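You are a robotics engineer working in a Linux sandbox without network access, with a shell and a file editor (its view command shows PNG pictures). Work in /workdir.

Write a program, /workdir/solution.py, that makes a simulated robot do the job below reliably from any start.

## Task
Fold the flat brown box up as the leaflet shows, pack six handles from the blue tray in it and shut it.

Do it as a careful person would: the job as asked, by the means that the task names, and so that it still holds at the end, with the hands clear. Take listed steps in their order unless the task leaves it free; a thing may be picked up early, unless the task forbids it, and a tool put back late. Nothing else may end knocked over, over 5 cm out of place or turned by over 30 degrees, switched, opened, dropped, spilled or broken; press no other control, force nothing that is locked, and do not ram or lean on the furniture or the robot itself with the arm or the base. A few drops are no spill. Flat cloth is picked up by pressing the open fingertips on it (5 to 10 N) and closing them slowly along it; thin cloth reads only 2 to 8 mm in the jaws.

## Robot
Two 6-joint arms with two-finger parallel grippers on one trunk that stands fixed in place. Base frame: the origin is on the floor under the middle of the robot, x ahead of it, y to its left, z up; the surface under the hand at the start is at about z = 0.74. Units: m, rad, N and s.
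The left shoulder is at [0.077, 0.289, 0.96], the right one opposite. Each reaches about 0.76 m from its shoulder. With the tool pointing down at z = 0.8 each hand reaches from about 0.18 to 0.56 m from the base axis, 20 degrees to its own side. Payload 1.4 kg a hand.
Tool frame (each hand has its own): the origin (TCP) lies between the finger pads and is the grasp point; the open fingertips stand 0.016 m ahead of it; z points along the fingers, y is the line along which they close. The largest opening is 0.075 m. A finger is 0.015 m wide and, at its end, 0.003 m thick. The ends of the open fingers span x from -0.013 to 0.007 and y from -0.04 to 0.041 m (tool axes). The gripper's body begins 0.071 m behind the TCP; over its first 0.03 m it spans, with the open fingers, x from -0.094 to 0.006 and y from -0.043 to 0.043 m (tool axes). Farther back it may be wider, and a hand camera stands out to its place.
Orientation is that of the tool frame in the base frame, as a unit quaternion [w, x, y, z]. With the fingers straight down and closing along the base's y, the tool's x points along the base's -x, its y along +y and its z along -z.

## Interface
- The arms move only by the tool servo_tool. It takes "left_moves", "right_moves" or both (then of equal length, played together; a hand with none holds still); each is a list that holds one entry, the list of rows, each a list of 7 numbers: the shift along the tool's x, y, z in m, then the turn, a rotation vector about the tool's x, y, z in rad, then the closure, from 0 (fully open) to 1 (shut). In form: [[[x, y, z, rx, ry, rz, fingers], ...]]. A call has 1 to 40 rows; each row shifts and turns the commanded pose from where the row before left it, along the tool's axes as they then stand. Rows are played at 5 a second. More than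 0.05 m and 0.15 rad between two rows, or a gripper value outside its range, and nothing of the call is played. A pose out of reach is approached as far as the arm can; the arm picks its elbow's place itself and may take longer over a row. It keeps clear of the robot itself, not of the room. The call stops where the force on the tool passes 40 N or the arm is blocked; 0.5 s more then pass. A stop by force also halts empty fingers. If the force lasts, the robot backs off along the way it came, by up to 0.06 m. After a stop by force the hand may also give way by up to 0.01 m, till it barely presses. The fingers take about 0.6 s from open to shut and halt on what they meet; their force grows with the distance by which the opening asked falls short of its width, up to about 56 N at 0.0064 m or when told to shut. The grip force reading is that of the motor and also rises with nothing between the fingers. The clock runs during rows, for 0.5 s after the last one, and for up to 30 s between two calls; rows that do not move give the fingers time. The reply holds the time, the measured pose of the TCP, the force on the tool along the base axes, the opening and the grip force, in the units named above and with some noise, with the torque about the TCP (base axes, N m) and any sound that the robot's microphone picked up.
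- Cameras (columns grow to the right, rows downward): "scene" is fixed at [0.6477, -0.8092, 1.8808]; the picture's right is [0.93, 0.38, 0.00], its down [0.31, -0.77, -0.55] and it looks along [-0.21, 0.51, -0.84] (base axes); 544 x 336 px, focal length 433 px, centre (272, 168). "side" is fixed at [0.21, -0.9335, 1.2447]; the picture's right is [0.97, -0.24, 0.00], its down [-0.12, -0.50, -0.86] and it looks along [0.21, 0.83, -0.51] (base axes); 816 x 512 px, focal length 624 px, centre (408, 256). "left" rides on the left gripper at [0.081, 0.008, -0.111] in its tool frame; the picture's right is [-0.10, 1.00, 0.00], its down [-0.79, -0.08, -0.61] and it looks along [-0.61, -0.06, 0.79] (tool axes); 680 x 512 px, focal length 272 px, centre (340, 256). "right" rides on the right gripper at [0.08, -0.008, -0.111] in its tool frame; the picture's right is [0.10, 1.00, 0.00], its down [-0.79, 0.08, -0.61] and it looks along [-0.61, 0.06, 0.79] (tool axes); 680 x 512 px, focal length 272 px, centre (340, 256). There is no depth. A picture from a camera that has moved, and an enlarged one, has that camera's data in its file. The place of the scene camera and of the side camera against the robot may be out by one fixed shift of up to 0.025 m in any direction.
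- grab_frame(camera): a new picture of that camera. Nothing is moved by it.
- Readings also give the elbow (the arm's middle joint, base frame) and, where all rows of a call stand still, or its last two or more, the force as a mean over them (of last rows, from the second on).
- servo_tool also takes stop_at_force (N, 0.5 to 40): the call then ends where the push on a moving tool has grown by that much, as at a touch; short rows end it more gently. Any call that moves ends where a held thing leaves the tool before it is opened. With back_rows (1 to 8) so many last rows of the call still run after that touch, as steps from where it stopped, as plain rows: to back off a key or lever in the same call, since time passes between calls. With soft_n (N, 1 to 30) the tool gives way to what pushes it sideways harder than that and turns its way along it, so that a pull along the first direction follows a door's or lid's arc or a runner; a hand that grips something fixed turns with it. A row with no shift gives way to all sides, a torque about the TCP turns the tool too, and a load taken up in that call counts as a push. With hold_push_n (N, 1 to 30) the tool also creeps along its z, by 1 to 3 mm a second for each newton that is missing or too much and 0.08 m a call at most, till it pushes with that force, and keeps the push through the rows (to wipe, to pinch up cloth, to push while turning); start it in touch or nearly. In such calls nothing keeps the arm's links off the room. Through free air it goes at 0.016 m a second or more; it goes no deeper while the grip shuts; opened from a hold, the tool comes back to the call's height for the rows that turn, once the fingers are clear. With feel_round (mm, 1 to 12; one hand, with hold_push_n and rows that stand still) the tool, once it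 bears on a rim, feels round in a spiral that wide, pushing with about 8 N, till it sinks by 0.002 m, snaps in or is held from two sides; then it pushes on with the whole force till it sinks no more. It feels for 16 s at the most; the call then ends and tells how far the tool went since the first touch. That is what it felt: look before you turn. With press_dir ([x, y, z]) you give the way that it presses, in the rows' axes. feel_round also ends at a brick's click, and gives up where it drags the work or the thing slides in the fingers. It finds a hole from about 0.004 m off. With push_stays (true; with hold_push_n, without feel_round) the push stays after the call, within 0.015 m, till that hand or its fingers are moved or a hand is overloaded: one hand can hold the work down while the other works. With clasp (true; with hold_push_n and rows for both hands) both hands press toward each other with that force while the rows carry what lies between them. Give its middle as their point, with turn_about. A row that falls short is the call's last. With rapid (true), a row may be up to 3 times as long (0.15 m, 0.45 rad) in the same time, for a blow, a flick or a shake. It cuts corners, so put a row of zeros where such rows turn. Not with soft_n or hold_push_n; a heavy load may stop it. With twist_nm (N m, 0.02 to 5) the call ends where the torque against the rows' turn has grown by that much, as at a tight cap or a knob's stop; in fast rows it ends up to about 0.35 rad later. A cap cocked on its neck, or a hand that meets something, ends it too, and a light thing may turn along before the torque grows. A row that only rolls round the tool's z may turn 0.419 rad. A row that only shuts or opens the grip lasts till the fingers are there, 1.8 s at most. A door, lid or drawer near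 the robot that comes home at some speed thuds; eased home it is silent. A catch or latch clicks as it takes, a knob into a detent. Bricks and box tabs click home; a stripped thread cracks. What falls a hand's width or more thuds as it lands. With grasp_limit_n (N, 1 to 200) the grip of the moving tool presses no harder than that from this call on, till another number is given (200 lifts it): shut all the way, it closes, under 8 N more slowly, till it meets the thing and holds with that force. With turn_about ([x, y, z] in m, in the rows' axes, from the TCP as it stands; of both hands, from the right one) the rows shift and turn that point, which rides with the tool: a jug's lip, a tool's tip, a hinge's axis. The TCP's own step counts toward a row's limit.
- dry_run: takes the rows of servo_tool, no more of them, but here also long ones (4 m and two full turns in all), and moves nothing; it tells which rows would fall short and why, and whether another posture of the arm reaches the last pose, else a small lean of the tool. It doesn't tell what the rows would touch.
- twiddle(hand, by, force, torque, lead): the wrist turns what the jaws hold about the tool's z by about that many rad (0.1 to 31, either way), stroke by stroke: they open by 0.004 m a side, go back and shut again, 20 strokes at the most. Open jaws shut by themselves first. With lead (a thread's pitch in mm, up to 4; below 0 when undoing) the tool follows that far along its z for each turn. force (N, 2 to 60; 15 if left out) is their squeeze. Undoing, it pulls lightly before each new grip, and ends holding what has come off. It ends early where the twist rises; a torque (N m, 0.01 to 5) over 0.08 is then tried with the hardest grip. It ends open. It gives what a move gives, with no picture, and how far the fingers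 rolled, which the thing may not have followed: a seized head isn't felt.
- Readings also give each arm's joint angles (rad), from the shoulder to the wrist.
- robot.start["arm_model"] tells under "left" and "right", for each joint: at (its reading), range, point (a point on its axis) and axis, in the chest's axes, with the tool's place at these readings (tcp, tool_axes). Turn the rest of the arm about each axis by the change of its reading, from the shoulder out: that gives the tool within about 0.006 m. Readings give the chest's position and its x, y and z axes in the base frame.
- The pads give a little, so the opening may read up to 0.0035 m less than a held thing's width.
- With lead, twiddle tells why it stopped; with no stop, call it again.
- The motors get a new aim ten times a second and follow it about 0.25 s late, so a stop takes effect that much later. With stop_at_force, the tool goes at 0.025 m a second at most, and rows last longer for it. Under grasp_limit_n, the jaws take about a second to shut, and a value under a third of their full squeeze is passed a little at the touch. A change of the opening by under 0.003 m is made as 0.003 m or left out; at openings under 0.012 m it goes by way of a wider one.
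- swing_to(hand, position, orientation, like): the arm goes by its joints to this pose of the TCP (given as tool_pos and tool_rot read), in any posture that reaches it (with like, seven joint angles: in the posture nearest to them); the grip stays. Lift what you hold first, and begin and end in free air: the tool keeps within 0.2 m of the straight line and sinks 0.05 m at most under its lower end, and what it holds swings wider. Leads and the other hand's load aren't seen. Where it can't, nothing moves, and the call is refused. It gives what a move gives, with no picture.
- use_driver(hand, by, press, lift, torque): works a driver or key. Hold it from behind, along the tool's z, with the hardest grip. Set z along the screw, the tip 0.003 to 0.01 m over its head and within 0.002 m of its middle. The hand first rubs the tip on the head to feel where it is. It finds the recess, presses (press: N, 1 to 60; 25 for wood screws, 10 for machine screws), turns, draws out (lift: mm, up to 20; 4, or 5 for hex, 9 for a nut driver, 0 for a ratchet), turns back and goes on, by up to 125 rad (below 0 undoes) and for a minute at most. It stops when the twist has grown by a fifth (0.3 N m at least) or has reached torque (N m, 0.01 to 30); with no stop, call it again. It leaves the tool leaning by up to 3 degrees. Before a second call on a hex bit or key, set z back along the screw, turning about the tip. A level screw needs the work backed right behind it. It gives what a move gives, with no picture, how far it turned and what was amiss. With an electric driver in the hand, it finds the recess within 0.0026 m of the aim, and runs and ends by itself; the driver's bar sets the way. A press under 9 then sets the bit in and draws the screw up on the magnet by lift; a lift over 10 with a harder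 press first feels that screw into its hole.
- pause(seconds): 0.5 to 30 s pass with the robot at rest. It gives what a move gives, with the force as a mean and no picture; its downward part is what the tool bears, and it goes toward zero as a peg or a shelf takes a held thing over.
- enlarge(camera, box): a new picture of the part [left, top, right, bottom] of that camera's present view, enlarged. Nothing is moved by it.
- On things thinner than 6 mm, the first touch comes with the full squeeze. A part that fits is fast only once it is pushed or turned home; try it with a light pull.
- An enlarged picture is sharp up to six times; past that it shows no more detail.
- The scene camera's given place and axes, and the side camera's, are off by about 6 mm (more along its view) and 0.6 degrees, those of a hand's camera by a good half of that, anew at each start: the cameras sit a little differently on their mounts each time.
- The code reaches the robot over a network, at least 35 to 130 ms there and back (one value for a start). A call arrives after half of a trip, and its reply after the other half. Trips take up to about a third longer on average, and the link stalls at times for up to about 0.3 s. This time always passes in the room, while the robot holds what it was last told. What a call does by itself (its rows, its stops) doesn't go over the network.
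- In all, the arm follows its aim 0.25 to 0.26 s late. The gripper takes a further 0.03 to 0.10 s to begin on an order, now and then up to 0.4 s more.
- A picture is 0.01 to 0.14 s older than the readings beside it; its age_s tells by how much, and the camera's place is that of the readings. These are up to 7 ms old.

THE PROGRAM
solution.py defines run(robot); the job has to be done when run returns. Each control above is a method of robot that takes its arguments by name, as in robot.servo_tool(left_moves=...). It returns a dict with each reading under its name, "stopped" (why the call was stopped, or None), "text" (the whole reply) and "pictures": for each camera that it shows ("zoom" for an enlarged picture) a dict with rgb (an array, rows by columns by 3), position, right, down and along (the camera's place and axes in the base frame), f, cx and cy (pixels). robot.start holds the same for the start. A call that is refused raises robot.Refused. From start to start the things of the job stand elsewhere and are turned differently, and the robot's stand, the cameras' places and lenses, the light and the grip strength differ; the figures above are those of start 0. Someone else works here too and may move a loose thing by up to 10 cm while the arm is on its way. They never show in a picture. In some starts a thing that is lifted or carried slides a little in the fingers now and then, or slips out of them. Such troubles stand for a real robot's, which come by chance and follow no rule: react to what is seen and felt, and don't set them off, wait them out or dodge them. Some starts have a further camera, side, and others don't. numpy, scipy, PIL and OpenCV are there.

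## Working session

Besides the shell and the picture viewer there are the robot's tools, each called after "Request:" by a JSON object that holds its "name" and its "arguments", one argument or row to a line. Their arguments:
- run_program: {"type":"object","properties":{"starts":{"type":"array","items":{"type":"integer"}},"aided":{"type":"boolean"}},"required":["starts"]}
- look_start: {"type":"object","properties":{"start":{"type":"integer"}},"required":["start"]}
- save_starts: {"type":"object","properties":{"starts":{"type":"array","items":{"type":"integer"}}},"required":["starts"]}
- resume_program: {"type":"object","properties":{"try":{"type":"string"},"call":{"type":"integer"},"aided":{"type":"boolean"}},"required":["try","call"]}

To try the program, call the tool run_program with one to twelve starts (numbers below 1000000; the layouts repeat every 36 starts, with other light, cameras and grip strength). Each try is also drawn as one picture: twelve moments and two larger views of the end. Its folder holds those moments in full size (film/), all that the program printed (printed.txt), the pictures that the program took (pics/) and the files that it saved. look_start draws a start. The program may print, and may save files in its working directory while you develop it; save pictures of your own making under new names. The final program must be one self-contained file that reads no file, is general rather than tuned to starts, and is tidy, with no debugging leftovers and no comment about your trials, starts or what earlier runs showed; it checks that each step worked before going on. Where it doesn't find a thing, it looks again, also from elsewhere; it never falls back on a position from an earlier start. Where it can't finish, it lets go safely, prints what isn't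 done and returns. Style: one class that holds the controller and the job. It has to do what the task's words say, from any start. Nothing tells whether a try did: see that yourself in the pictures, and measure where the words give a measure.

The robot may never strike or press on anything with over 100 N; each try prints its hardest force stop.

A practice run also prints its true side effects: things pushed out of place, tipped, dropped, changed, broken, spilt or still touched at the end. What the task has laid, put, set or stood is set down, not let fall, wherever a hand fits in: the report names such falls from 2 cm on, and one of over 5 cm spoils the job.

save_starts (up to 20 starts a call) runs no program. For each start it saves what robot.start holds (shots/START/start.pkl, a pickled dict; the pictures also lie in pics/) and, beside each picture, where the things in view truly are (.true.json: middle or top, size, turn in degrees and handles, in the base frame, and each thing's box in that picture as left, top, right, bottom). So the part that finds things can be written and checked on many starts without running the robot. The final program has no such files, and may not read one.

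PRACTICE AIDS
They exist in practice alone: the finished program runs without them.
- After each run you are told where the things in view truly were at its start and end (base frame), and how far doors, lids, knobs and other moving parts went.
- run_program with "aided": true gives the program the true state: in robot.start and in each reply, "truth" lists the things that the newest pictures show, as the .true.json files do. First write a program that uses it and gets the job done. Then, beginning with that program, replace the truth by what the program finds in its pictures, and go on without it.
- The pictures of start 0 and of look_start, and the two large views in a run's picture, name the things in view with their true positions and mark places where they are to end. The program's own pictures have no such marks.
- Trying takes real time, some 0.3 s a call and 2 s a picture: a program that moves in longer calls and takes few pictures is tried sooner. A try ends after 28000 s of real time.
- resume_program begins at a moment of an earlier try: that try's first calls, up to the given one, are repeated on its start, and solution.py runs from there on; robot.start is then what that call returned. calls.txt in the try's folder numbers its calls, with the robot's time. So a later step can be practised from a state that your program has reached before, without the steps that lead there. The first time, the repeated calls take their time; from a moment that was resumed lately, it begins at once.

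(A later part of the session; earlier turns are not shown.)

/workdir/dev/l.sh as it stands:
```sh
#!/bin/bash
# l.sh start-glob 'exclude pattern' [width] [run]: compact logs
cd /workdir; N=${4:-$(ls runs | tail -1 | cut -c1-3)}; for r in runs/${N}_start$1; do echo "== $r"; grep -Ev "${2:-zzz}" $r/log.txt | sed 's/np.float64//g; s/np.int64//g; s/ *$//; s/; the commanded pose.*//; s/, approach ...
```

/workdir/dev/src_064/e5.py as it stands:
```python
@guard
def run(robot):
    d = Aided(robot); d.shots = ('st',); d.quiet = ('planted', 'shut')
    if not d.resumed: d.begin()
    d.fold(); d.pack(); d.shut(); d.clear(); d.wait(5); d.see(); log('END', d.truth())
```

```bash
cd /workdir && sed -n 290,544p src/d_job.py; cat src/x_dev.py; cat src/e5.py
```

```text
        self.settle('left', at(115, 8))
        self.go('right', self.aim('right', turn_about(mm(0, -330, 0), [rad(4), 0, 0]) @ self.grasp['right']), rest=1)
        self.go('left', *[self.aim('left', at(x, 7)) for x in (100, 87)])
        self.press_on('right', self.grasp['right'], [0, 0, -19])
        for front in (18, 28, 42, 58, 74, 88):
            self.push_front(stance, front, 9, 7, np.interp(front, [18, 60], [15, 25]), np.interp(front, [20, 90], [-42, -36]), 1.5)
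        self.note('st', 'left')
        self.go('left', *[self.aim('left', at(x, z)) for x, z in ((20, 72), (55, 62), (85, 75), (90, 110))], rest=1)
        self.let_go('right')
        self.angles['front'] = 49
        self.look('left', ['front', 'rim', 'inner'])
        self.note('off', 'left')

    def roll_reaches(self):
        return self.front_reaches(((60, 70, -40), (-15, 73, -36, 40), (-31, 40, -22, 38), (-28, 16, 0, 30), (-8, 15, 0, 10)),
                                  (0, -12, 12, -22, 22), handled=FRONT, force=(0, -4, -6))

    def roll_front(self, later):
        """Stands the front wall up, rolls the inner wall over the ears and squeezes its tabs into their slots."""
        rolling, holding = self.roll_reaches()
        self.arrange([rolling, holding], later, swept=[(u, 100) for u in (-30, -10, 10)])
        stance, wall = self.choose_both(rolling, holding)
        jaws = lambda x, z, roll, outer: self.fingers_at('front', stance, x, z, roll, (outer - x) / np.cos(rad(roll)))
        self.hold(holding, wall)
        front, rim, inner = (self.angles[name] for name in ('front', 'rim', 'inner'))
        curled = rim + inner > 70
        x, z = behind((48.2, 6.8, 45), (front, rim, inner), 25, -40)
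        tip, _, width = jaws(-12, 62, -20, 52) if curled else jaws(x + 14, z - 2, -40, x + 14)
        self.approach('left', pose(mm(0, 0 if curled else 20, 40)) @ tip, width)
        self.look('left')
        self.press_on('right', self.grasp['right'], [0, 0, -19])
        self.settle('left', tip)
        if curled:
            for key, inward in (((-20, 58, -22, 36), 1.5), ((-27, 55, -26, 20), 2.5), ((-31, 52, -29, 9), 3.5)):
                self.follow('left', *jaws(*key), A([0, -inward, -1]), grasp_limit_n=50)
        else:
            for angle in (*np.arange(front + 6, 84, 15), 90):
                self.push_front(stance, angle, max(rim, 9), max(inner, 7), 25, np.interp(angle, [20, 90], [-42, -36]), 1.5)
            for _ in range(2):
                self.push_front(stance, 90, max(rim, 25), max(inner, 10), 23, -36, 5.5)
        for x, z, roll, outer, inward, down in ROLL_OVER[4 * curled:]:
            self.follow('left', *jaws(x, z, roll, outer), A([0, -inward, -down]), 7, grasp_limit_n=50)
        self.note('st', 'left')
        self.follow('left', *jaws(-18.6, 15, 0, 1.4), A([0, -5, -3]), 3, grasp_limit_n=50)
        for width in (15, 12, 9, 13, 8):
            self.grip('left', width, grasp_limit_n=200)
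            self.note('clamp', 'left', width)
        self.note('st', 'left')
        self.let_go('left')
        self.let_go('right')
        self.angles.update(front=90, rim=87, inner=93)
        self.look('left', ['front', 'rim', 'inner'])
        self.note('off', 'left')

    # ------------------------------------------------------------ the lid

    def push_lid(self, stance, length, back, lid, short, roll, force):
        """One step with the shut fingers behind the lid, short of a point that lies this far along it."""
        if np.isscalar(force):
            force = force * A([0, np.sin(rad(back + lid)), np.cos(rad(back + lid))])
        self.follow('right', *self.fingers_at('back', stance, *behind((48.2, length), (back, lid), short, roll), roll), A(force))

    def lid_reaches(self):
        return [self.reach('right', 'back', (0,), (0, -12, 12), ((258, 8, -42), (115, 130, -62), (55, 30, -62), (2, 42, -42)), checked=1, force=(0, 5, 0)),
                self.hold_reach('left', ('front',), (0,), (0, -12, 12), force=(0, -2, -18))]

    def raise_lid(self, later):
        """The left hand tips the box, so that the right one gets under the lid and can fold it up with the back wall."""
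        pushing, holding = self.lid_reaches()
        self.arrange([pushing, holding], later, swept=[(0, -343), (0, 95)])
        stance, wall = self.choose_both(pushing, holding)
        at = lambda x, z, roll=-42: self.fingers_at('back', stance, x, z, roll)
        self.approach('right', raised(at(258, 8)[0], 50), 0)
        self.look('right')
        self.hold(holding, wall)
        self.settle('right', at(258, 8)[0])
        self.go('left', self.aim('left', raised(turn_about(mm(0, 78, 0), [-rad(7), 0, 0]) @ self.grasp['left'], 1)), rest=1)
        self.go('right', *[self.aim('right', at(x, 7)[0]) for x in (243, 228, 212)])
        self.press_on('left', self.grasp['left'], [0, -2, -18])
        self.note('st', 'right')
        for step in ((7, 7, 20, -42, 1), (12, 12, 32, -46, 1), (16, 20, 48, -52, 1), (19, 30, 62, -58, 1), (21, 40, 74, -62, 1), (22, 48, 84, -62, 1),
                     (20, 54, 103, -62, 1), (18, 56, 123, -62, 1.8), (16, 56, 143, -62, 2.5), (16, 52, 162, -62, 3)):
            self.push_lid(stance, 181.7, *step)
        self.note('st', 'right')
        for x, z, roll, inward, up in ((47, 34, -60, 3, 1.5), (40, 38, -58, 4, 1.5), (31, 40, -54, 4.5, 1), (21, 40, -50, 5, 0.5),
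                                       (11, 39, -46, 5, 0), (1, 38, -42, 5, 0), (1, 38, -42, 5, 0)):
            self.follow('right', *at(x, z, roll), A([0, inward, up]))
        self.note('st', 'right')
        self.go('right', *[self.aim('right', at(x, z, -50)[0]) for x, z in ((20, 40), (55, 42), (110, 60), (170, 90), (215, 120))])
        self.let_go('left')
        self.angles.update(back=38, lid=10)
        self.look('left', ['back', 'lid'])
        self.park('right')
        self.note('off', 'left')

    def shut_reaches(self):
        return [self.reach('right', 'back', (0,), (0, -12, 12), ((190, 90, -62), (70, 45, -62), (2, 92, -45), (-45, 52, -42)), checked=1, force=(0, 2, -5)),
                self.reach('left', 'front', (0,), (0, -12, 12, -22, 22), ((-5, 53, -42), (24, 57, -20), (-12, 57, -20), (-28, 51, -25)),
                           handled=NAMES, force=(0, -2, -8))]

    def shut_lid(self):
        """The right hand folds the lid down, while the left one holds the box and then tucks the flap in."""
        pushing, tucking = self.shut_reaches()
        self.arrange([pushing, tucking])
        stance, side = self.choose_both(pushing, tucking)
        rim = lambda x, z, roll: self.fingers_at('front', side, x, z, roll)
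        behind_lid = lambda x, z: self.aim('right', self.fingers_at('back', stance, x, z, -62)[0])
        self.approach('left', raised(rim(-4, 53, -42)[0], 45), 0)
        self.look('left')
        self.settle('left', rim(-4, 62, -42)[0])
        self.press_on('left', rim(-4, 53, -42)[0], [0, 0, -14])
        self.note('pinned', 'left')
        back, lid = self.angles['back'], self.angles['lid']
        self.approach('right', self.fingers_at('back', stance, 200, 90, -62)[0], 0)
        x, z = behind((48.2, 45), (back, lid), 0, -100)
        self.go('right', behind_lid(x + 70, z - 12), behind_lid(x + 30, z - 10), behind_lid(x + 8, z - 3), rest=1)
        for b, l, force in ((45, 9, 0.7), (57, 11, 1.2), (69, 14, 1.7), (80, 18, 2.2), (88, 24, 2.5), (89, 38, 3), (89, 52, 3.2)):
            if b > back:
                self.push_lid(stance, 45, b, max(l, lid + (b - back) / 4), 0, np.interp(b, [45, 80], [-62, -45]), force)
        for l in (61, 67):
            self.push_lid(stance, 45, 89, l, 0, -42, [0, 1.8, -2.8])
        self.note('st', 'right')
        self.go('left', *[self.aim('left', rim(*key)[0]) for key in ((-2, 57, -42), (28, 58, -42), (28, 58, -20))], rest=1)
        for x, inward in ((14, 1), (3, 2), (-6, 3), (-11, 3.5), (-11, 3.5)):
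            self.follow('left', *rim(x, 57, -20), A([0, -inward, 0]), 2)
            self.push_lid(stance, 45, 89, 68, 0, -42, [0, 1.5 + inward / 2, -3 - inward * 0.7])
            self.note('st', 'left')
        for l, down in ((78, 8), (88, 11)):
            self.push_lid(stance, 45, 90, l, 0, -42, [0, 2, -down])
            self.note('st', 'right')
        self.go('left', *[self.aim('left', rim(*key)[0]) for key in ((0, 60, -20), (20, 70, -25), (15, 110, -25))], rest=1)
        self.push_lid(stance, 45, 90, 90, 0, -42, [0, 0, -8])
        self.note('st', 'right')
        self.go('left', *[self.aim('left', rim(-28, z, -25)[0]) for z in (105, 85, 72)])
        self.press_on('left', rim(-28, 51, -25)[0], [0, 0, -9])
        self.go('right', self.aim('right', raised(self.tip('right'), 8)), self.aim('right', pose(mm(0, -110, 70)) @ self.tip('right')))
        self.lift_off('left', 110)
        self.doubt(5, 2)
        self.angles.update(back=88, lid=90, flap=88)
        self.look('left', ['back', 'lid', 'flap'])
        self.park('right')
        self.note('off', 'left')

    # ------------------------------------------------------------ the handles

    def over_handle(self, centre, heading, pitch):
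        """The tip pose (box frame) that holds a handle at this place and heading (base frame)."""
        R = rot(UP * heading) @ rot([0, -rad(pitch), 0]) @ axes(-UP, [-1, 0, 0])
        return inv(self.B) @ pose(centre, R) @ pose([0, 0, 0.004])

    def pick_reach(self, hand, handle):
        ways = [(handle[3] + np.pi * k, turn, pitch) for k in (-1, 0, 1) for turn in (0, -12, 12) for pitch in (0, 12, 24, 35, 43)]
        tip = lambda way: self.over_handle(handle[:3], way[0] + rad(way[1]), way[2])
        return Reach(hand, ways, lambda way: [tip(way), raised(tip(way), 55)], lambda way: way[2] / 400 + abs(way[1]) / 300)

    def put_reach(self, hand, slot, pitches):
        tip = lambda pitch: self.over_handle(move(self.B, mm(*slot, 17.5)), self.state[-1], pitch)
        return Reach(hand, pitches, lambda pitch: [tip(pitch), raised(tip(pitch), 60)], lambda pitch: abs(pitch - pitches[0]) / 200)

    def pack_handle(self, handle, slot):
        """Takes a handle and lays it down at its place in the box. Gives the hand that did it."""
        pitches = lambda pitch: [pitch] + [p for p in (pitch - 12, pitch + 12) if -1 < p < 37]
        plans = []
        for hand in HANDS:
            reach = self.pick_reach(hand, handle)
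            for pitch in (0, 12, 24, 35, 43):
                take = self.rate(reach._replace(options=[way for way in reach.options if way[2] == pitch]), 0)[0]
                put = self.rate(self.put_reach(hand, slot, pitches(pitch)), 0)[0]
                plans.append((take.worth + put.worth + 0.03 * (hand == 'left'), hand, take.option, put.option, take[3:], put[3:]))
        _, hand, way, pitch, *rooms = max(plans, key=lambda plan: plan[0])
        self.note('plan', None, hand, np.round(handle, 3), slot, way[1:], pitch, np.round(rooms, 3).ravel())
        self.park(HANDS[hand == 'left'])
        grasp = lambda: self.over_handle(handle[:3], way[0] + rad(way[1]), way[2])
        self.approach(hand, raised(grasp(), 55) @ pose(mm(0, 0, -15)), 60)
        near = [found for found in self.see_handles(hand) if norm(found[:2] - handle[:2]) < 0.03]
        if not near:
            return hand
        turn = (near[0][3] - handle[3] + np.pi / 2) % np.pi - np.pi / 2
        handle, way = near[0], (way[0] + turn, *way[1:])
        inside = (abs(move(inv(self.B), handle[:3])[:2]) < [0.085, 0.075]).all()
        self.grip(hand, 38 if inside else 56)
        self.settle(hand, raised(grasp(), 26))
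        self.settle(hand, grasp())
        self.grip(hand, 0, grasp_limit_n=25)
        self.note('took', hand)
        holding = lambda: 22 < self.gap(hand) < 33
        if holding():
            lay = self.put_reach(hand, slot, [pitch]).poses
            self.lift_off(hand, 30)
            self.approach(hand, lay(pitch)[1], 0, TABLE + 0.085)
            self.look(hand)
        if holding():
            self.settle(hand, raised(lay(pitch)[0], 34))
            self.go(hand, *[self.aim(hand, raised(lay(pitch)[0], z)) for z in (24, 15, 8, 4, 0, -3)], rest=1)
            self.note('put', hand)
        self.grip(hand, 34, rest=1)
        self.lift_off(hand, 60)
        return hand

    def pack(self):
        hand, loose = 'left', []
        for _ in range(16):
            stowed, astray = self.contents(hand)
            if len(stowed) >= 6:
                return
            loose = loose or self.search_handles()
            slot = max(SLOTS, key=lambda slot: min([0.028] + [norm(move(self.B, mm(*slot, 0))[:2] - found[:2]) for found in stowed]))
            self.arrange([self.put_reach('left', slot, (0, 12, 24, 35))], self.shut_reaches())
            hand = self.pack_handle(astray[0] if astray else loose.pop(0), slot)
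            self.note('save')
        raise Unfinished('not all six handles are in the box')

    # ------------------------------------------------------------ the job

    def repeat(self, failure, tries, done, step, *arguments):
        """Does a step until it shows as done; where the box is not as expected, lets go and looks for it first."""
        while not done():
            tries -= 1
            if tries < 0:
                raise Unfinished(failure)
            try:
                step(*arguments)
            except Lost as trouble:
                self.note('lost', None, trouble)
                self.clear()
                self.find_box()
            self.note('save')

    def clear(self):
        """Lets go of the box and takes both hands away."""
        for leave in (lambda hand: self.tip(hand)[2, 3] < 0.06 and self.let_go(hand), self.park):
            for hand in ('right', 'left', 'right'):
                try:
                    leave(hand)
                except Lost:
                    self.note('lost', None, 'while clearing')

    def fold(self):
        up = lambda name, angle: lambda: self.angles[name] > angle
        ears = lambda names: [self.ear_reaches(name)[0] for name in names]
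        wings = lambda *names: [reach for name in names for reach in self.wing_reaches(name)]
        packing = self.shut_reaches() + [self.put_reach('left', slot, (0, 12, 24, 35)) for slot in SLOTS[::3]]
        self.repeat('the near wall does not stay up', 8, up('near side', 78), self.fold_side, 'near side', self.side_reaches('far side'))
        self.repeat('the far wall does not stay up', 8, up('far side', 78), self.fold_side, 'far side', ears(EARS))
        for k, name in enumerate(EARS):
            self.repeat('the %s does not stay in' % name, 5, up(name, 86), self.fold_ear, name, ears(EARS[k + 1:]))
        self.repeat('the front wall is not raised', 4, up('front', 30), self.raise_front, self.roll_reaches())
        self.repeat('the front wall is not locked', 5, up('front', 80), self.roll_front, self.lid_reaches())
        self.repeat('the back wall is not raised', 4, up('back', 25), self.raise_lid, wings('far wing', 'near wing'))
        self.repeat('the far wing does not stay in', 6, up('far wing', 86), self.fold_wing, 'far wing', wings('near wing') + self.flap_reaches() + packing)
        self.repeat('the near wing does not stay in', 6, up('near wing', 86), self.fold_wing, 'near wing', self.flap_reaches() + packing)
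        self.repeat('the flap is not creased', 4, up('flap', 42), self.fold_flap, packing)

    def shut(self):
        self.repeat('the lid is not shut', 5, lambda: self.angles['back'] + self.angles['lid'] > 173, self.shut_lid)


import os, pickle, builtins, time, traceback
np.set_printoptions(precision=4, suppress=True, linewidth=200)
_log = open('log.txt', 'w')
def log(*a): builtins.print(*a, file=_log, flush=True)
TN = {'front wall':'front','wall top':'rim','inner wall':'inner','back wall':'back','lid':'lid','lid flap':'flap','left side':'far side','right side':'near side','left front ear':'far front ear','right front ear':'near front ear','left back ear':'far back ear','right back ear':'near back ear','left lid wing':'far wing','right lid wing':'near wing'}
NT = {v: k for k, v in TN.items()}
short = lambda k: ''.join(w[0] for w in k.split()) if ' ' in k else k
class Spy:
    def __init__(s, robot): s.r = robot; s.start = robot.start; s.Refused = robot.Refused; s.things = {}; s.handles = []; s.fresh = set(); s.n = 0; s.take(robot.start)
    def take(s, r):
        for t in r.get('truth') or []: s.things[t['name'].replace('flat brown box', 'B').strip()] = t
        fresh = {t['name'].replace('flat brown box', 'B').strip() for t in r.get('truth') or []}
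        if 'B lid' in fresh and 'B back wall' not in fresh and 'B' in s.things and s.things['B']['tilt'] < 2:
            p = move(inv(place_pose(s.place())), s.things['B lid']['pivot'])
            s.things['B back wall'] = dict(now=round(float(deg(np.arctan2(p[2] - 0.0012, -p[1] - 0.0765))), 1))
        if fresh: s.fresh = fresh
        if r.get('truth'): s.handles = [t for t in r['truth'] if t['name'] == 'handle']
        odd = [l for l in r.get('text','').split('\n') if not l.startswith(('left_','right_','clock','chest')) and 'joints allow' not in l and 'stops so far' not in l and l.strip()]
        if odd and 'left_tool_pos' in r and s.n: log('   NOTE', s.n, ' | '.join(odd)[:170])
        return r
    def __getattr__(s, name):
        def call(**kw):
            r = getattr(s.r, name)(**kw); s.n += 1
            return s.take(r)
        return call
    def angles(s): return {n: s.things.get('B '+k, {}).get('now', 0.) for k, n in TN.items()}
    def place(s): b = s.things['B']; return A([b['centre'][0], b['centre'][1], rad(b['yaw'] % 360 - 180)])
class Dev(BoxPacker):
    shots = (); quiet = (); cam = 'scene'; size = 0.35; dump = True
    def __init__(s, robot):
        spy = Spy(robot); resumed = spy.start.get('clock', 1) > 0
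        if 'left_tool_pos' not in spy.start: spy.start = spy.pause(seconds=0.5)
        super().__init__(spy); s.cams = {}; s.shown = {}; s.resumed = resumed; s.t0 = time.time()
        if resumed:
            d = pickle.load(open(open('/workdir/dev/resume.txt').read().strip(), 'rb')); spy.things = d.pop('things') | spy.things; spy.n += d.pop('n')
            for k, v in d.items(): setattr(s, k, v)
    KEEP = 'command width trim local angles mount state cover grasp extra free table_edge'.split()
    def save(s):
        pickle.dump({k: getattr(s, k) for k in s.KEEP if hasattr(s, k)} | dict(things=s.robot.things, n=s.robot.n), open('ck_%d.pkl' % s.robot.n, 'wb'))
        log('-- ck', s.robot.n, 'real %.0f' % (time.time() - s.t0))
    def see(s, P=(0, 0, 20), size=None, cam=None):
        size, cam = size or s.size, cam or s.cam
        if cam not in s.cams: s.cams[cam] = s.robot.start.get('pictures', {}).get(cam) or s.robot.grab_frame(camera=cam)['pictures'][cam]
        c = s.cams[cam]; P = move(s.B, A(P) / 1000); u, v = pixels(c, camera_pose(c), P); w = size * c['f'] / ((P - c['position']) @ c['along']) / 2
        H, W = c['rgb'].shape[:2]; hh = w * H / W; u = np.clip(u, w, W - w); v = np.clip(v, hh, H - hh)
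        s.robot.enlarge(camera=cam, box=[int(b) for b in (u - w, v - hh, u + w, v + hh)])
    def note(s, tag, hand=None, *words):
        if tag == 'save': return s.save()
        if tag == 'survey': cv2.imwrite("map_%d.png" % s.robot.n, np.uint8(np.clip(128 + s.free[::-1, ::-1] * 3000, 0, 255) * (s.free[::-1, ::-1] > 0)))
        if tag in s.quiet: return
        if tag == 'choose' or hand not in HANDS: return log('  ', tag, hand or '', *words)
        if tag in s.shots: s.see(s.tip(hand)[:3, 3] * 1000)
        T = s.tip(hand); w = s.gap(hand); e = T[:3, 1] * w / 2; p = T[:3, 3] * 1000; r = lambda v: ' '.join('%.0f' % a for a in v)
        F = s.B[:3, :3].T @ A(s.reading[hand + '_wrist_force'])
        log('%-7s' % tag, hand[0], '#%d' % s.robot.n, *words, '[%s|%s]' % (r(p - e), r(p + e)) if w > 1 else '[%s]' % r(p), 'F', r(F), 'gap %.1f g %.0f' % (w, s.reading[hand + '_grasp_force']) if w > 1 else '',
            s.truth() if tag in s.shots or tag == 'off' else '')
    def truth(s):
        if 'B' not in s.robot.things: return ''
        p = s.robot.place(); now = s.robot.angles(); old, s.shown = s.shown, {k: v if abs(v - s.shown.get(k, 0)) > 1.5 else s.shown.get(k, 0) for k, v in now.items()}
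        return 'box %.0f %.0f %.0f t%.0f ' % (p[0] * 1000, p[1] * 1000, deg(p[2]), s.robot.things['B']['tilt']) + ' '.join('%s=%.0f' % (short(k), v) for k, v in now.items() if abs(v - old.get(k, 0)) > 1.5)
    def record(s, kind, hand, view, **more):
        if s.dump: pickle.dump(dict(kind=kind, hand=hand, picture={k: view[k] for k in 'position right down along f cx cy'.split()}, png=cv2.imencode('.png', view['rgb'])[1], reading={k: v for k, v in s.reading.items() if k not in ('pictures', 'truth')},
                    mount=s.mount, state=s.state, cover=s.cover, angles=s.angles, things=s.robot.things, fresh=s.robot.fresh, handles=s.robot.handles, **more), open('look_%04d.pkl' % s.robot.n, 'wb'))
def guard(f):
    def run(robot):
        try: f(robot)
        except Unfinished as e: log('UNFINISHED', e)
        except Exception: log(traceback.format_exc())
    return run
class Aided(Dev):
    def look(s, hand, hinges=(), rough=False):
        view = s.picture(hand)
        if 'B' not in s.robot.fresh or any('B ' + NT[h] not in s.robot.fresh for h in hinges):
            fresh = s.robot.fresh; s.robot.grab_frame(camera='scene'); s.robot.fresh |= fresh
        s.record('look', hand, view, hinges=hinges, rough=rough); p = s.robot.place()
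        far = norm(p[:2] - s.state[-3:-1])
        if far > 0.012 or abs(p[2] - s.state[-1]) > 0.05: s.doubt(10, 4); log('   jump', np.round((p - s.state[-3:]) * [1000, 1000, 57])); s.state[-3:] = p
        if far > 0.03: raise Lost
        f = s.fit(hand, view, s.state[-3:], s.robot.angles(), {n: 1.0 for n in HINGES}, (30, 20, 12, 8, 5, 3, 3) if rough else (12, 8, 5, 3, 3))
        if f is None or f['share'] < 0.6: log('   BAD LOOK', f and f['share']); s.angles = s.robot.angles(); return
        s.accept(hand, f)
    def find_box(s):
        s.robot.grab_frame(camera='scene'); s.doubt(5, 2); s.state[-3:] = s.robot.place(); s.angles = s.robot.angles()
        s.approach('right', pose(mm(0, 0, 150), axes(-UP, [-1, 0, 0])), 75); s.look('right', rough=True)
    def known(s): return [A([*t['centre'], rad((t['yaw'] + 180) % 180 - 90)]) for t in s.robot.handles]
    def see_handles(s, hand):
        view = s.picture(hand); s.record('handles', hand, view); off = np.r_[s.state[-3:-1] - s.robot.place()[:2], 0, 0]
        return [h + off for h in s.known()]
    def inside(s, h): return (abs(move(inv(s.B), h[:3])[:2]) < [0.085, 0.075]).all()
    def contents(s, hand):
        s.approach(hand, pose(mm(25, 0, 105), rot([0, -rad(15), 0]) @ axes(-UP, [-1, 0, 0])), 75); s.look(hand)
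        H = [h for h in s.see_handles(hand) if s.inside(h)]; log('   inside', *[np.round(np.r_[move(inv(s.B), h[:3]) * 1000, deg(h[3] - s.state[-1])]) for h in H])
        return H, []
    def search_handles(s):
        s.park('right'); s.overlook('left', 0.42, 0.12, 15)
        return sorted([h for h in s.see_handles('left') if not s.inside(h)], key=lambda h: h[0])
    def begin(s):
        s.start_estimate(s.robot.place(), [0.002, 0.002, 0.01]); s.park('left'); s.calibrate(); s.survey(); s.save()
@guard
def run(robot):
    d = Aided(robot); d.shots = ('st', 'over'); d.quiet = ('planted', 'shut')
    if not d.resumed: d.begin()
    d.fold(); d.pack(); d.shut(); d.clear(); d.wait(5); d.see(); log('END', d.truth())
```

```bash
cd /workdir && cat src/b_vis.py
```

```text
# ---------------------------------------------------------------- the blank

CARD = 0.0028


def blank_panels():
    """The panels of the blank: parent, a point of the crease, the way out from it, outline (mm)."""
    both = lambda half: half + [(-u, v) for u, v in half[::-1]]
    table = {
        'base': (None, (0, 0), 0, both([(86.5, -76.5), (86.5, 76.5)])),
        'front': ('base', (0, 76.5), 90, both([(88, 76.5), (88, 124.7)])),
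        'rim': ('front', (0, 124.7), 90, both([(83.3, 124.7), (83, 131.5)])),
        'inner': ('rim', (0, 131.5), 90, both([(83, 131.5), (80.3, 176.5)])),
        'back': ('base', (0, -76.5), -90, both([(86.5, -124.7), (86.5, -76.5)])),
        'lid': ('back', (0, -124.7), -90, both([(82, -267), (82, -124.7)])),
        'flap': ('lid', (0, -267), -90, both([(64.7, -305), (77, -267)])),
    }
    for name, k in (('far', 1), ('near', -1)):
        flip = lambda points: [(k * u, v) for u, v in points][::k]
        table[name + ' side'] = ('base', (k * 86.5, 0), 90 - 90 * k,
                                 flip([(86.5, -73.1), (134.4, -73.1), (134.4, 73.1), (86.5, 73.1)]))
        table[name + ' front ear'] = (name + ' side', (k * 110, 73.1), 90,
                                      flip([(89.5, 73.1), (132, 73.1), (132, 113), (122, 132), (89.5, 132)]))
        table[name + ' back ear'] = (name + ' side', (k * 110, -73.1), -90,
                                     flip([(89.5, -127), (122, -127), (132, -107), (132, -73.1), (89.5, -73.1)]))
        table[name + ' wing'] = ('lid', (k * 82, -200), 90 - 90 * k,
                                 flip([(82, -258), (121.3, -243), (121.3, -173), (113, -156), (105, -143),
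                                       (95, -133), (82, -127.5)]))
    panels = {}
    for name, (parent, point, way, outline) in table.items():
        corners = np.c_[A(outline) / 1000, np.full(len(outline), CARD / 2)]
        panels[name] = dict(parent=parent, point=A([point[0] / 1000, point[1] / 1000, CARD / 2]), way=rad(way),
                            axis=np.cross(rot(UP * rad(way))[:, 0], UP), corners=corners,
                            chain=(panels[parent]['chain'] + [name]) if parent else [])
    return panels


PANELS = blank_panels()
NAMES = list(PANELS)
HINGES = NAMES[1:]


def edge_samples(step=0.005):
    """Points along every panel's outline and along the slots: place, direction, panel, kind."""
    rows = []
    for k, (name, panel) in enumerate(PANELS.items()):
        creases = [p for n, p in PANELS.items() if p['parent'] and name in (n, p['parent'])]
        lines = [(a, b, None) for a, b in zip(panel['corners'], np.roll(panel['corners'], -1, 0))]
        if name == 'base':
            lines += [(A([u, 0.0698, CARD]), A([u + 0.034, 0.0698, CARD]), SLOT) for u in (-0.064, 0.030)]
        for a, b, kind in lines:
            length = norm(b - a)
            folded = any(max(norm(np.cross(q - p['point'], p['axis'])) for q in (a, b)) < 0.001
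                         for p in creases)
            count = int(length / step)
            for t in (np.arange(count) + 0.5) / max(count, 1):
                point = a + (b - a) * t
                if name == 'inner' and point[1] > 0.176 and 0.03 < abs(point[0]) < 0.064:
                    point = point + [0, 0.0025, 0]
                rows.append([*point, *(b - a) / length, k, kind or (CREASE if folded else CUT)])
    rows = A(rows)
    return rows[:, :3], rows[:, 3:6], rows[:, 6].astype(int), rows[:, 7].astype(int)


CREASE, CUT, SLOT = range(3)
EDGE_POINT, EDGE_WAY, EDGE_PANEL, EDGE_KIND = edge_samples()


def carried_by(hinge):
    return [k for k, name in enumerate(NAMES) if hinge in PANELS[name]['chain']]


def panel_poses(B, angles):
    """For each panel, the map from the flat blank to where it is now."""
    poses = {'base': B}
    for name in HINGES:
        panel = PANELS[name]
        poses[name] = poses[panel['parent']] @ turn_about(panel['point'], panel['axis'] * rad(angles[name]))
    return poses


def behind(lengths, angles, short, roll):
    """Where a leaning fingertip backs a row of panels, this far short of their end (mm, in the first crease's frame)."""
    way = lambda angle: A([np.cos(rad(angle)), np.sin(rad(angle))])
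    totals = np.cumsum(angles)
    end = [0, 1.4] + way(totals) @ lengths
    return end - short * way(max(totals[-1], 100 + roll)) + 1.4 * way(totals[-1] - 90)


def card_hits(poses, eye, points):
    """For each panel, how far along the ray from eye to each point it is met (1 is at the point)."""
    hits = np.full((len(NAMES), len(points)), np.inf)
    for k, name in enumerate(NAMES):
        back = inv(poses[name])
        origin = move(back, eye)
        rays = move(back, points) - origin
        t = (CARD / 2 - origin[2]) / np.where(abs(rays[:, 2]) < 1e-9, 1e-9, rays[:, 2])
        flat = origin[:2] + rays[:, :2] * t[:, None]
        corners = PANELS[name]['corners'][:, :2]
        sides = np.roll(corners, -1, 0) - corners
        inward = np.c_[-sides[:, 1], sides[:, 0]]
        inside = (flat @ inward.T >= np.sum(corners * inward, 1)).all(1) & (t > 0)
        hits[k, inside] = t[inside]
    return hits


def prepare(picture):
    """Adds the colour planes that the searches use."""
    rgb = cv2.GaussianBlur(picture['rgb'].astype(np.float32), (0, 0), 0.8)
    red, green, blue = rgb[..., 0], rgb[..., 1], rgb[..., 2]
    orange = (red - blue > 0.64 * red + 2) & (green < 0.63 * red)
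    brown = (red - blue > 0.2 * red + 3) & (green > blue) & ~orange
    return dict(picture, hue=(green - (red + blue) / 2) / np.maximum(red - blue, 8), light=np.log(rgb.mean(2) + 6),
                brown=brown, orange=orange, blue=blue - red > 0.3 * blue + 5, warmth=(red - blue) / (red + 1),
                other=cv2.dilate((~brown).astype(np.uint8), np.ones((5, 5), np.uint8)))


def pixels(view, C, points):
    local = (A(points) - C[:3, 3]) @ C[:3, :3]
    return local[..., :2] / np.maximum(local[..., 2:], 1e-3) * view['f'] + [view['cx'], view['cy']]


def sample(plane, uv, order=1, outside=None):
    extra = dict(mode='nearest') if outside is None else dict(mode='constant', cval=outside)
    return map_coordinates(plane, [uv[..., 1] - 0.5, uv[..., 0] - 0.5], order=order, **extra)


def visible_edges(view, C, B, angles, only=None):
    """The card's edges that this camera should see: outlines against the table, and cut edges before card."""
    poses = panel_poses(B, angles)
    index = np.arange(len(EDGE_KIND)) if only is None else np.flatnonzero(np.isin(EDGE_PANEL, only))
    T = A([poses[name] for name in NAMES])[EDGE_PANEL[index]]
    point = np.einsum('nij,nj->ni', T[:, :3, :3], EDGE_POINT[index]) + T[:, :3, 3]
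    way, normal = np.einsum('nij,nj->ni', T[:, :3, :3], EDGE_WAY[index]), T[:, :3, 2]
    eye = C[:3, 3]
    ray = point - eye
    across = np.cross(way, ray)
    across /= norm(across, axis=1, keepdims=True)
    across *= np.sign(np.sum(across * np.cross(way, normal), 1) + 1e-12)[:, None]
    rim = point + normal * (CARD / 2 * np.sign(np.sum(normal * across, 1)))[:, None]
    distance = norm(ray, axis=1)
    hidden = card_hits(poses, eye, point)
    hidden[EDGE_PANEL[index], np.arange(len(index))] = np.inf
    seen = (hidden.min(0) > 1 - 0.004 / distance) & (ray @ C[:3, 2] > 0.04)
    beyond = np.minimum(*[card_hits(poses, eye, rim + across * gap).min(0) for gap in (0.0012, 0.004)])
    kind = EDGE_KIND[index]
    outline = np.isinf(beyond) & (kind != SLOT)
    before_card = (kind == SLOT) | ((kind == CUT) & np.isfinite(beyond) & ((beyond - 1) * distance > 0.008))
    point = np.where(outline[:, None], rim, point)
    uv = pixels(view, C, point)
    along = pixels(view, C, point + way * 1e-4) - uv
    scale = norm(along, axis=1) / 1e-4
    along /= scale[:, None] * 1e-4 + 1e-12
    out = np.c_[-along[:, 1], along[:, 0]]
    out *= np.sign(np.sum(out * (pixels(view, C, point + across * 1e-4) - uv), 1))[:, None]
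    keep = seen & (outline | before_card) & (sample(view['other'], uv, 0, 1) == 0)
    found = dict(point=point, uv=uv, along=along, out=out, outline=outline, panel=EDGE_PANEL[index],
                 worth=np.clip(scale * 0.005 / 5, 0, 1))
    return {key: value[keep] for key, value in found.items()}, poses


def edge_response(view, edges, reach):
    """How much like the expected edge the picture looks across each one; 1 is a clear edge."""
    offsets = np.arange(-reach - 4, reach + 4.01, 0.5)
    line = edges['uv'][:, None] + offsets[None, :, None] * edges['out'][:, None]
    band = line[None] + A([-2.0, 0, 2.0])[:, None, None, None] * edges['along'][None, :, None]
    hue, light = sample(view['hue'], band).mean(0), sample(view['light'], band).mean(0)
    run = lambda plane, kernel: cv2.filter2D(plane, -1, A([kernel], np.float32), borderType=cv2.BORDER_REPLICATE)
    step = run(hue, np.r_[np.ones(4), 0, -np.ones(4)] / 4) / 0.05
    dark = np.minimum(run(light, np.r_[np.ones(4) / 4, np.zeros(2), -np.ones(5) / 5, np.zeros(6)]),
                      run(light, np.r_[np.zeros(6), -np.ones(5) / 5, np.zeros(2), np.ones(4) / 4])) / 0.10
    shade = abs(run(light, np.r_[np.ones(4), 0, -np.ones(4)] / 4)) / 0.25
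    response = np.where(edges['outline'][:, None], step, np.maximum(dark, np.minimum(shade, 0.9)))
    response[sample(view['other'], line, 0, 1) > 0] = 0
    return offsets[8:-8], response[:, 8:-8]


def edge_score(view, C, B, angles, only=None, reach=2):
    """Evidence for a state of the box: edges found where it puts them count for it, missing ones against."""
    edges, _ = visible_edges(view, C, B, angles, only)
    if not len(edges['uv']):
        return 0.0
    offsets, response = edge_response(view, edges, reach)
    best = (np.clip(response, 0, 1) * (1 - 0.3 * (offsets / reach) ** 2)).max(1)
    return float(np.sum((best - 0.45) * edges['worth']))


def fit_box(view, camera, state, cover, angles, free, reaches):
    """Fits the state and the free hinges (name: spread in degrees) to one picture.

    The state ends with the box's place; camera gives the camera's pose for a state.
    """
    count = len(state)
    prior = np.r_[state, rad([angles[name] for name in free])]
    known = np.diag(np.r_[np.zeros(count), rad(list(free.values())) ** -2.0])
    known[:count, :count] = inv(cover)
    x, angles = prior.copy(), dict(angles)
    swings = [difference(camera(state + step), camera(state)) / 1e-5 for step in np.eye(count)[:-3] * 1e-5]
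    for reach in reaches:
        C, B = camera(x[:count]), place_pose(x[count - 3:count])
        edges, poses = visible_edges(view, C, B, angles)
        if len(edges['uv']) < 10:
            return None
        miss, strength = edge_misses(view, edges, reach)
        P = edges['point']
        pull = np.stack([np.sum((pixels(view, C, P + e) - edges['uv']) * edges['out'], 1) / 1e-5
                         for e in np.eye(3) * 1e-5], 1)
        motions = [-swing[:3] - np.cross(swing[3:], P - C[:3, 3]) for swing in swings]
        motions += [A([1.0, 0, 0]), A([0, 1.0, 0]), np.cross(UP, P - B[:3, 3])]
        for name in free:
            T, moved = poses[name], np.isin(edges['panel'], carried_by(name))
            motions.append(np.cross(T[:3, :3] @ PANELS[name]['axis'], P - move(T, PANELS[name]['point'])) * moved[:, None])
        J = np.stack([np.sum(pull * motion, 1) for motion in motions], 1)
        trust = (strength > 0.5) * edges['worth'] * np.where(edges['outline'], 1, 0.3) / max(1.5, reach / 2) ** 2
        change = np.zeros(len(x))
        for _ in range(5):
            weight = trust / (1 + ((miss - J @ change) / max(0.8, reach / 4)) ** 2)
            information = J.T @ (J * weight[:, None]) + known
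            change = np.linalg.solve(information, J.T @ (weight * miss) + known @ (prior - x))
        x += change
        angles.update(zip(free, deg(x[count:])))
    good, cover = (strength > 0.5) & (abs(miss - J @ change) < 1.5), inv(information)
    return dict(state=x[:count], cover=cover[:count, :count], angles=angles, edges=edges, ok=good,
                doubts=dict(zip(free, deg(np.sqrt(np.diag(cover)[count:])))),
                good=float(np.sum(good * edges['worth'])), share=float(np.average(good, weights=edges['worth'])))


def edge_misses(view, edges, reach):
    """How far across itself each edge lies from the likeliest edge in the picture, and how clear that one is."""
    offsets, response = edge_response(view, edges, reach)
    rows, last = np.arange(len(response)), len(offsets) - 2
    j = np.clip((np.minimum(response, 1.0) + 0.1 * response - 0.2 * abs(offsets) / reach).argmax(1), 1, last)
    for _ in range(3):
        j = np.clip(j + (response[rows, j + 1] > response[rows, j]) - (response[rows, j - 1] > response[rows, j]), 1, last)
    a, b, c = response[rows, j - 1], response[rows, j], response[rows, j + 1]
    return offsets[j] + np.clip(0.25 * (a - c) / np.minimum(a - 2 * b + c, -1e-6), -0.5, 0.5), b


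FINGER = A([[6.3, 23.3, -60], [6.3, 23.4, -50], [6.3, 15.6, -31], [6.3, 7.5, -12], [6.3, 2.6, 15.3], [6.3, 0, 15.3],
            [-5.7, 0, 15.3], [-23.4, 0, -8], [-42.9, 0, -38]]) / 1000


def fit_mount(view, mount, gap):
    """Corrects the camera's place on the hand by the outline of the open fingers."""
    points, ways = [], []
    for k in (1, -1):
        corners = (FINGER + [0, gap / 2, 0]) * [1, k, 1]
        for a, b, count in zip(corners, corners[1:], (1, 5, 5, 8, 2, 4, 6, 6)):
            points += [a + (b - a) * t for t in (np.arange(count) + 0.5) / count]
            ways += [unit(b - a) * k] * count
    points, ways = A(points), A(ways)
    light = cv2.GaussianBlur(view['rgb'].max(2).astype(np.float32), (0, 0), 0.6)
    shifted = lambda x: pose(mount[:3, 3] + x[:3], mount[:3, :3] @ rot(x[3:]))
    spread, x = np.r_[[0.003] * 3, [0.0045] * 3], np.zeros(6)
    for reach in (20, 14, 10, 6, 4, 3, 3):
        uv = pixels(view, shifted(x), points)
        along = pixels(view, shifted(x), points + ways * 1e-4) - uv
        out = np.c_[-along[:, 1], along[:, 0]] / norm(along, axis=1, keepdims=True)
        offsets = np.arange(-reach, reach + 0.01, 0.25)
        across = lambda shift: sample(light, uv[:, None] + (offsets + shift)[None, :, None] * out[:, None])
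        response = across(1) - across(-1)
        miss, clear = offsets[response.argmax(1)], response.max(1) > 12
        J = np.stack([np.sum((pixels(view, shifted(x + e), points) - uv) * out, 1) / 1e-5 for e in np.eye(6) * 1e-5], 1)
        change = np.zeros(6)
        for _ in range(5):
            weight = clear / 0.36 / (1 + ((miss - J @ change) / max(0.4, reach / 6)) ** 2)
            change = np.linalg.solve(J.T @ (J * weight[:, None]) + np.diag(spread ** -2.0), J.T @ (weight * miss) - x / spread ** 2)
        x += change
    return shifted(x), int(np.sum(clear & (abs(miss - J @ change) < 1)))


def camera_pose(picture):
    return pose(picture['position'], np.c_[picture['right'], picture['down'], picture['along']])
```

```bash
cd /workdir && bash dev/l.sh 14 '^follow|^-- ck|survey' 170 069 | head -60; ls runs/069_start11 | head -5; sed -n '/#244/,/arrange/p' runs/069_start11/log.txt; sed -n '/#294/,/arrange/p' runs/069_start11/log.txt;  grep -B3 '#244' runs/069_start11/log.txt; grep -B3 '#294' runs/069_start11/log.txt
```

```text
== runs/069_start14
   choose right (25, 1, -10) room 0.21 free 62
off     r #31 nipped [-67 -25 38|-141 -26 36] F 1 -0 0 gap 74.5 g 0 box 506 -101 -3 t0 ns=15
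   choose right (0, 1, -20) room 0.78 free 6
   choose left (((20.0), 40), (-10, 40), 225) room 0.26 free 6
   NOTE 37 stopped in row 3 (left hand): the arm was blocked (hand on something outside)
   lost  stopped in row 3 (left hand): the arm was blocked (hand on something outside)
   choose right (0, 1, -20) room 0.78 free 6
   choose left (((20.0), 40), (-10, 40), 225) room 0.29 free 6
   NOTE 55 stopped in row 3 (left hand): the arm was blocked (hand on something outside)
   lost  stopped in row 3 (left hand): the arm was blocked (hand on something outside)
   choose right (0, 1, -10) room 0.62 free 5
   choose left (((20.0), 60), (-10, 40), 180) room 0.25 free 5
pinned  l #72 [17 61 -2] F 4 -1 15
st      r #79 lifted [-48 2 33|-111 1 28] F -6 -1 -0 gap 63.5 g 2 box 501 -95 -2 t0 ns=54
st      r #89 over [-19 2 25|-59 2 25] F -5 0 6 gap 39.4 g 3 box 501 -95 -2 t0 ns=140 nfe=-11 nbe=-11
off     r #95 near side [-57 0 82|-96 0 83] F -1 0 -0 gap 38.9 g 0 box 501 -95 -2 t0 ns=82 nfe=-1 nbe=-1
   arrange  [500. -94.  -2.] -0.34 -> [ 430. -200.    5.] 0.28
   choose right ('near side', 0, 1, 0) room 0.74 free 24
hold    r #110 [-88 -1 21|-90 -1 20] F 0 0 1 gap 2.0 g 56
off     r #119 carried [ 437. -196.    6.] [-83 -5 78|-113 -4 77] F -1 0 -0 gap 29.9 g 0 box 429 -198 5 t0
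   choose right (0, 1, 0) room 0.25 free 55
off     r #129 nipped [65 1 40|139 0 36] F -1 1 0 gap 74.5 g 0 box 430 -198 5 t0 fs=13
   choose right (20, 1, 0) room 0.23 free 9
   choose left ((-30, 40), (-18, 30), 90) room 0.56 free 9
   NOTE 131 left hand out of reach: row 14 (row 14: the arm would meet the other arm; short by 0.011 m and 0.035 rad)
   lost  out of reach
   choose right ((40.0), 1, 0) room 0.24 free 12
   choose left (((-45.0), 40), (-18, 30), 90) room 0.63 free 7
   NOTE 141 left hand out of reach: row 14 (row 14: the arm would meet the other arm; short by 0.024 m and 0.07 rad)
   lost  out of reach
   choose right ((40.0), 1, 0) room 0.24 free 12
   choose left (((-45.0), 40), (-18, 30), 90) room 0.63 free 8
   NOTE 151 left hand out of reach: row 14 (row 14: the arm would meet the other arm; short by 0.024 m and 0.07 rad)
   lost  out of reach
   choose right ((40.0), 1, 0) room 0.24 free 12
   choose left (((-45.0), 40), (-18, 30), 90) room 0.63 free 8
   NOTE 161 left hand out of reach: row 14 (row 14: the arm would meet the other arm; short by 0.022 m and 0.07 rad)
   lost  out of reach
   choose right ((40.0), 1, 0) room 0.24 free 12
   choose left (((-45.0), 40), (-18, 30), 90) room 0.64 free 7
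   NOTE 171 left hand out of reach: row 13 (row 13: the arm would meet the other arm; short by 0.004 m and 0.017 rad)
pinned  l #176 [-56 69 2] F -1 -2 12
   BAD LOOK 0.023047387673171056
st      r #183 lifted [54 36 37|118 35 34] F 11 1 1 gap 64.4 g 3 box 422 -200 3 t11 fs=20
   BAD LOOK 0.4687016004592789
   lost  the wall has not come up
   NOTE 191 right hand out of reach: row 2 (row 2: joint 4 at its end (1 is at the shoulder); short by 0.014 m and 0.0 rad)
   lost  while clearing
   arrange  [ 388. -195.   -7.] 0.49 -> [ 420. -210.    5.] 0.37
   choose right ('near side', 0, 1, 0) room 0.66 free 24
   BAD LOOK 0.5894759457041359
hold    r #210 [-88 0 20|-90 0 20] F -0 0 2 gap 2.0 g 58
   BAD LOOK 0.5684511191022664
off     r #219 carried [ 420. -210.    5.] [-70 0 73|-100 0 73] F 0 0 -1 gap 29.9 g 0 box 421 -210 6 t0 fs=14
   choose right ((40.0), 1, 0) room 0.32 free 16
   choose left (((-45.0), 40), (-18, 30), 90) room 0.59 free 7
   NOTE 221 left hand out of reach: row 14 (row 14: the arm would meet the other arm; short by 0.021 m and 0.052 rad)
   lost  out of reach
   tight  right 1
calls.txt
ck_132.pkl
ck_152.pkl
ck_171.pkl
ck_191.pkl
hold    r #244 [-88 0 21|-90 0 20] F 1 -0 -0 gap 2.1 g 56 
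follow  l #254 [ 0.  -0.8  1.2] [ 0. -3.  3.] [-10 162 29] F 1 2 -2  
follow  l #255 [-0.1 -1.5  1.2] [-0. -5.  3.] [-10 154 42] F 1 3 -3  
follow  l #256 [-0.4 -2.8  0.5] [ 0.  2. -2.] [-10 130 62] F -0 3 0  
follow  l #257 [-0.3 -2.5  0. ] [ 0.  2. -4.] [-10 109 73] F -0 4 -0  
follow  l #258 [-0.2 -2.4 -0.8] [-0. -1.  0.] [-10 93 76] F 0 3 1  
   NOTE 259 left hand out of reach, approached as far as the arm can: row 1 (row 1: the arm would meet the other arm; short by 0.008 m and 0.017 rad)
   lost  out of reach
-- ck 267 real 390
   survey  0.23
   arrange  [ 392. -271.   14.] -0.50 -> [ 370. -200.  -15.] 0.30
hold    r #294 [90 -1 19|87 -1 20] F 1 2 0 gap 2.1 g 56 
follow  l #302 [ 0.  -1.3  0.7] [-1.  7. -2.] [-9 119 61] F -2 1 -1  
follow  l #303 [-0.7  0.2  1.3] [-0. -1.  4.] [-10 111 67] F 1 1 -1  
follow  l #304 [-1.   0.2  1.5] [ 1. -2.  2.] [-11 94 75] F 1 2 0  
follow  l #305 [-0.7 -0.3  0.9] [  1. -11.   3.] [-11 82 75] F -2 5 1  
follow  l #306 [ 0.2 -5.7 -3.3] [  2. -13.  13.] [-12 75 64] F -1 8 2  
follow  l #307 [ 0.1 -6.4 -2.6] [  2. -12.  12.] [-12 74 65] F 3 6 -1  
follow  l #308 [ 0.  -7.4 -1.9] [ 4. -7. 11.] [-14 69 64|-15 103 42] F 2 8 1 gap 40.3 g 0 
follow  l #309 [ 0.  -6.8 -2.4] [  4. -12.   8.] [-14 67 63|-16 107 36] F -1 9 4 gap 48.6 g 0 
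follow  l #310 [ 1.  -8.1 -5. ] [  4. -14.  10.] [-14 64 55|-15 108 27] F -1 12 7 gap 51.4 g 0 
follow  l #311 [ 1.6 -9.  -6.7] [  4. -15.   4.] [-14 63 54|-16 104 29] F -5 15 10 gap 47.6 g 0 
   NOTE 312 stopped in row 2 (left hand): the force on the tool passed its limit at 40 N (the readings are from after the stop); the commanded pose is now the measured one
   lost  stopped in row 2 (left hand): the force on the tool passed its limit at 40 N (the readings are from after the stop); the commanded pose is now the measured one
-- ck 323 real 455
   survey  0.23
   arrange  [ 379. -276.   -2.] -0.22 -> [ 370. -200.  -15.] 0.30
   survey  0.23
   choose left (10, 1, 12) room 0.82 free 25
   choose right ('near side', 0, 1, 0) room 0.46 free 23
hold    r #244 [-88 0 21|-90 0 20] F 1 -0 -0 gap 2.1 g 56 
off     r #288 carried [ 371. -200.  -15.] [101 -1 71|71 -1 72] F 0 0 -0 gap 30.1 g 0 box 370 -202 -15 t0 front=38 nfe=82
   choose left (10, 1, -22) room 0.29 free 8
   choose right ('far side', 0, -1, 8) room 0.51 free 8
hold    r #294 [90 -1 19|87 -1 20] F 1 2 0 gap 2.1 g 56 
```

```bash
cd /workdir && ls runs/069_start11/pics | tr '\n' ' ' | cut -c1-1500; echo; ls runs/069_start11/film; ls runs/069_start11/*.png; sed -n 244,262p runs/069_start11/calls.txt | cut -c1-200
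```

```text
000_left.json 000_left.png 000_right.json 000_right.png 000_scene.json 000_scene.png 000_side.json 000_side.png 003_right.json 003_right.png 006_right.json 006_right.png 009_right.json 009_right.png 013_left.json 013_left.png 015_left.json 015_left.png 019_right.json 019_right.png 021_right.json 021_right.png 024_right.json 024_right.png 026_left.json 026_left.png 031_right.json 031_right.png 039_right.json 039_right.png 048_right.json 048_right.png 053_zoom.json 053_zoom.png 054_right.json 054_right.png 065_zoom.json 065_zoom.png 073_right.json 073_right.png 076_right.json 076_right.png 084_right.json 084_right.png 093_right.json 093_right.png 099_zoom.json 099_zoom.png 100_right.json 100_right.png 110_zoom.json 110_zoom.png 118_right.json 118_right.png 120_right.json 120_right.png 122_right.json 122_right.png 125_right.json 125_right.png 127_left.json 127_left.png 131_right.json 131_right.png 145_right.json 145_right.png 159_scene.json 159_scene.png 161_right.json 161_right.png 168_right.json 168_right.png 177_zoom.json 177_zoom.png 184_right.json 184_right.png 191_right.json 191_right.png 199_zoom.json 199_zoom.png 205_right.json 205_right.png 212_right.json 212_right.png 221_zoom.json 221_zoom.png 227_right.json 227_right.png 234_right.json 234_right.png 242_zoom.json 242_zoom.png 248_right.json 248_right.png 255_right.json 255_right.png 264_zoom.json 264_zoom.png 270_right.json 270_right.png 272_right.json 272_right.png 274_right.json 274_right.png 277_right.json 277_rig

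00_0s.png
01_42s.png
02_79s.png
03_117s.png
04_168s.png
05_228s.png
06_363s.png
07_500s.png
08_644s.png
09_739s.png
10_838s.png
11_926s.png
runs/069_start11/film.png
runs/069_start11/map_104.png
runs/069_start11/map_22.png
runs/069_start11/map_239.png
runs/069_start11/map_276.png
runs/069_start11/map_332.png
runs/069_start11/map_393.png
runs/069_start11/map_455.png
runs/069_start11/map_513.png
244 468.4 s servo_tool
245 469.4 s servo_tool
246 473.2 s servo_tool
247 473.3 s grab_frame
248 475.3 s servo_tool
249 476.3 s servo_tool
250 477.3 s servo_tool
251 478.3 s servo_tool
252 480.7 s servo_tool
253 481.9 s servo_tool
254 482.9 s servo_tool
255 483.9 s servo_tool
256 484.9 s servo_tool
257 485.9 s servo_tool
258 486.9 s servo_tool
259 487.7 s servo_tool
260 488.7 s servo_tool
261 489.7 s servo_tool
262 491.1 s servo_tool
```

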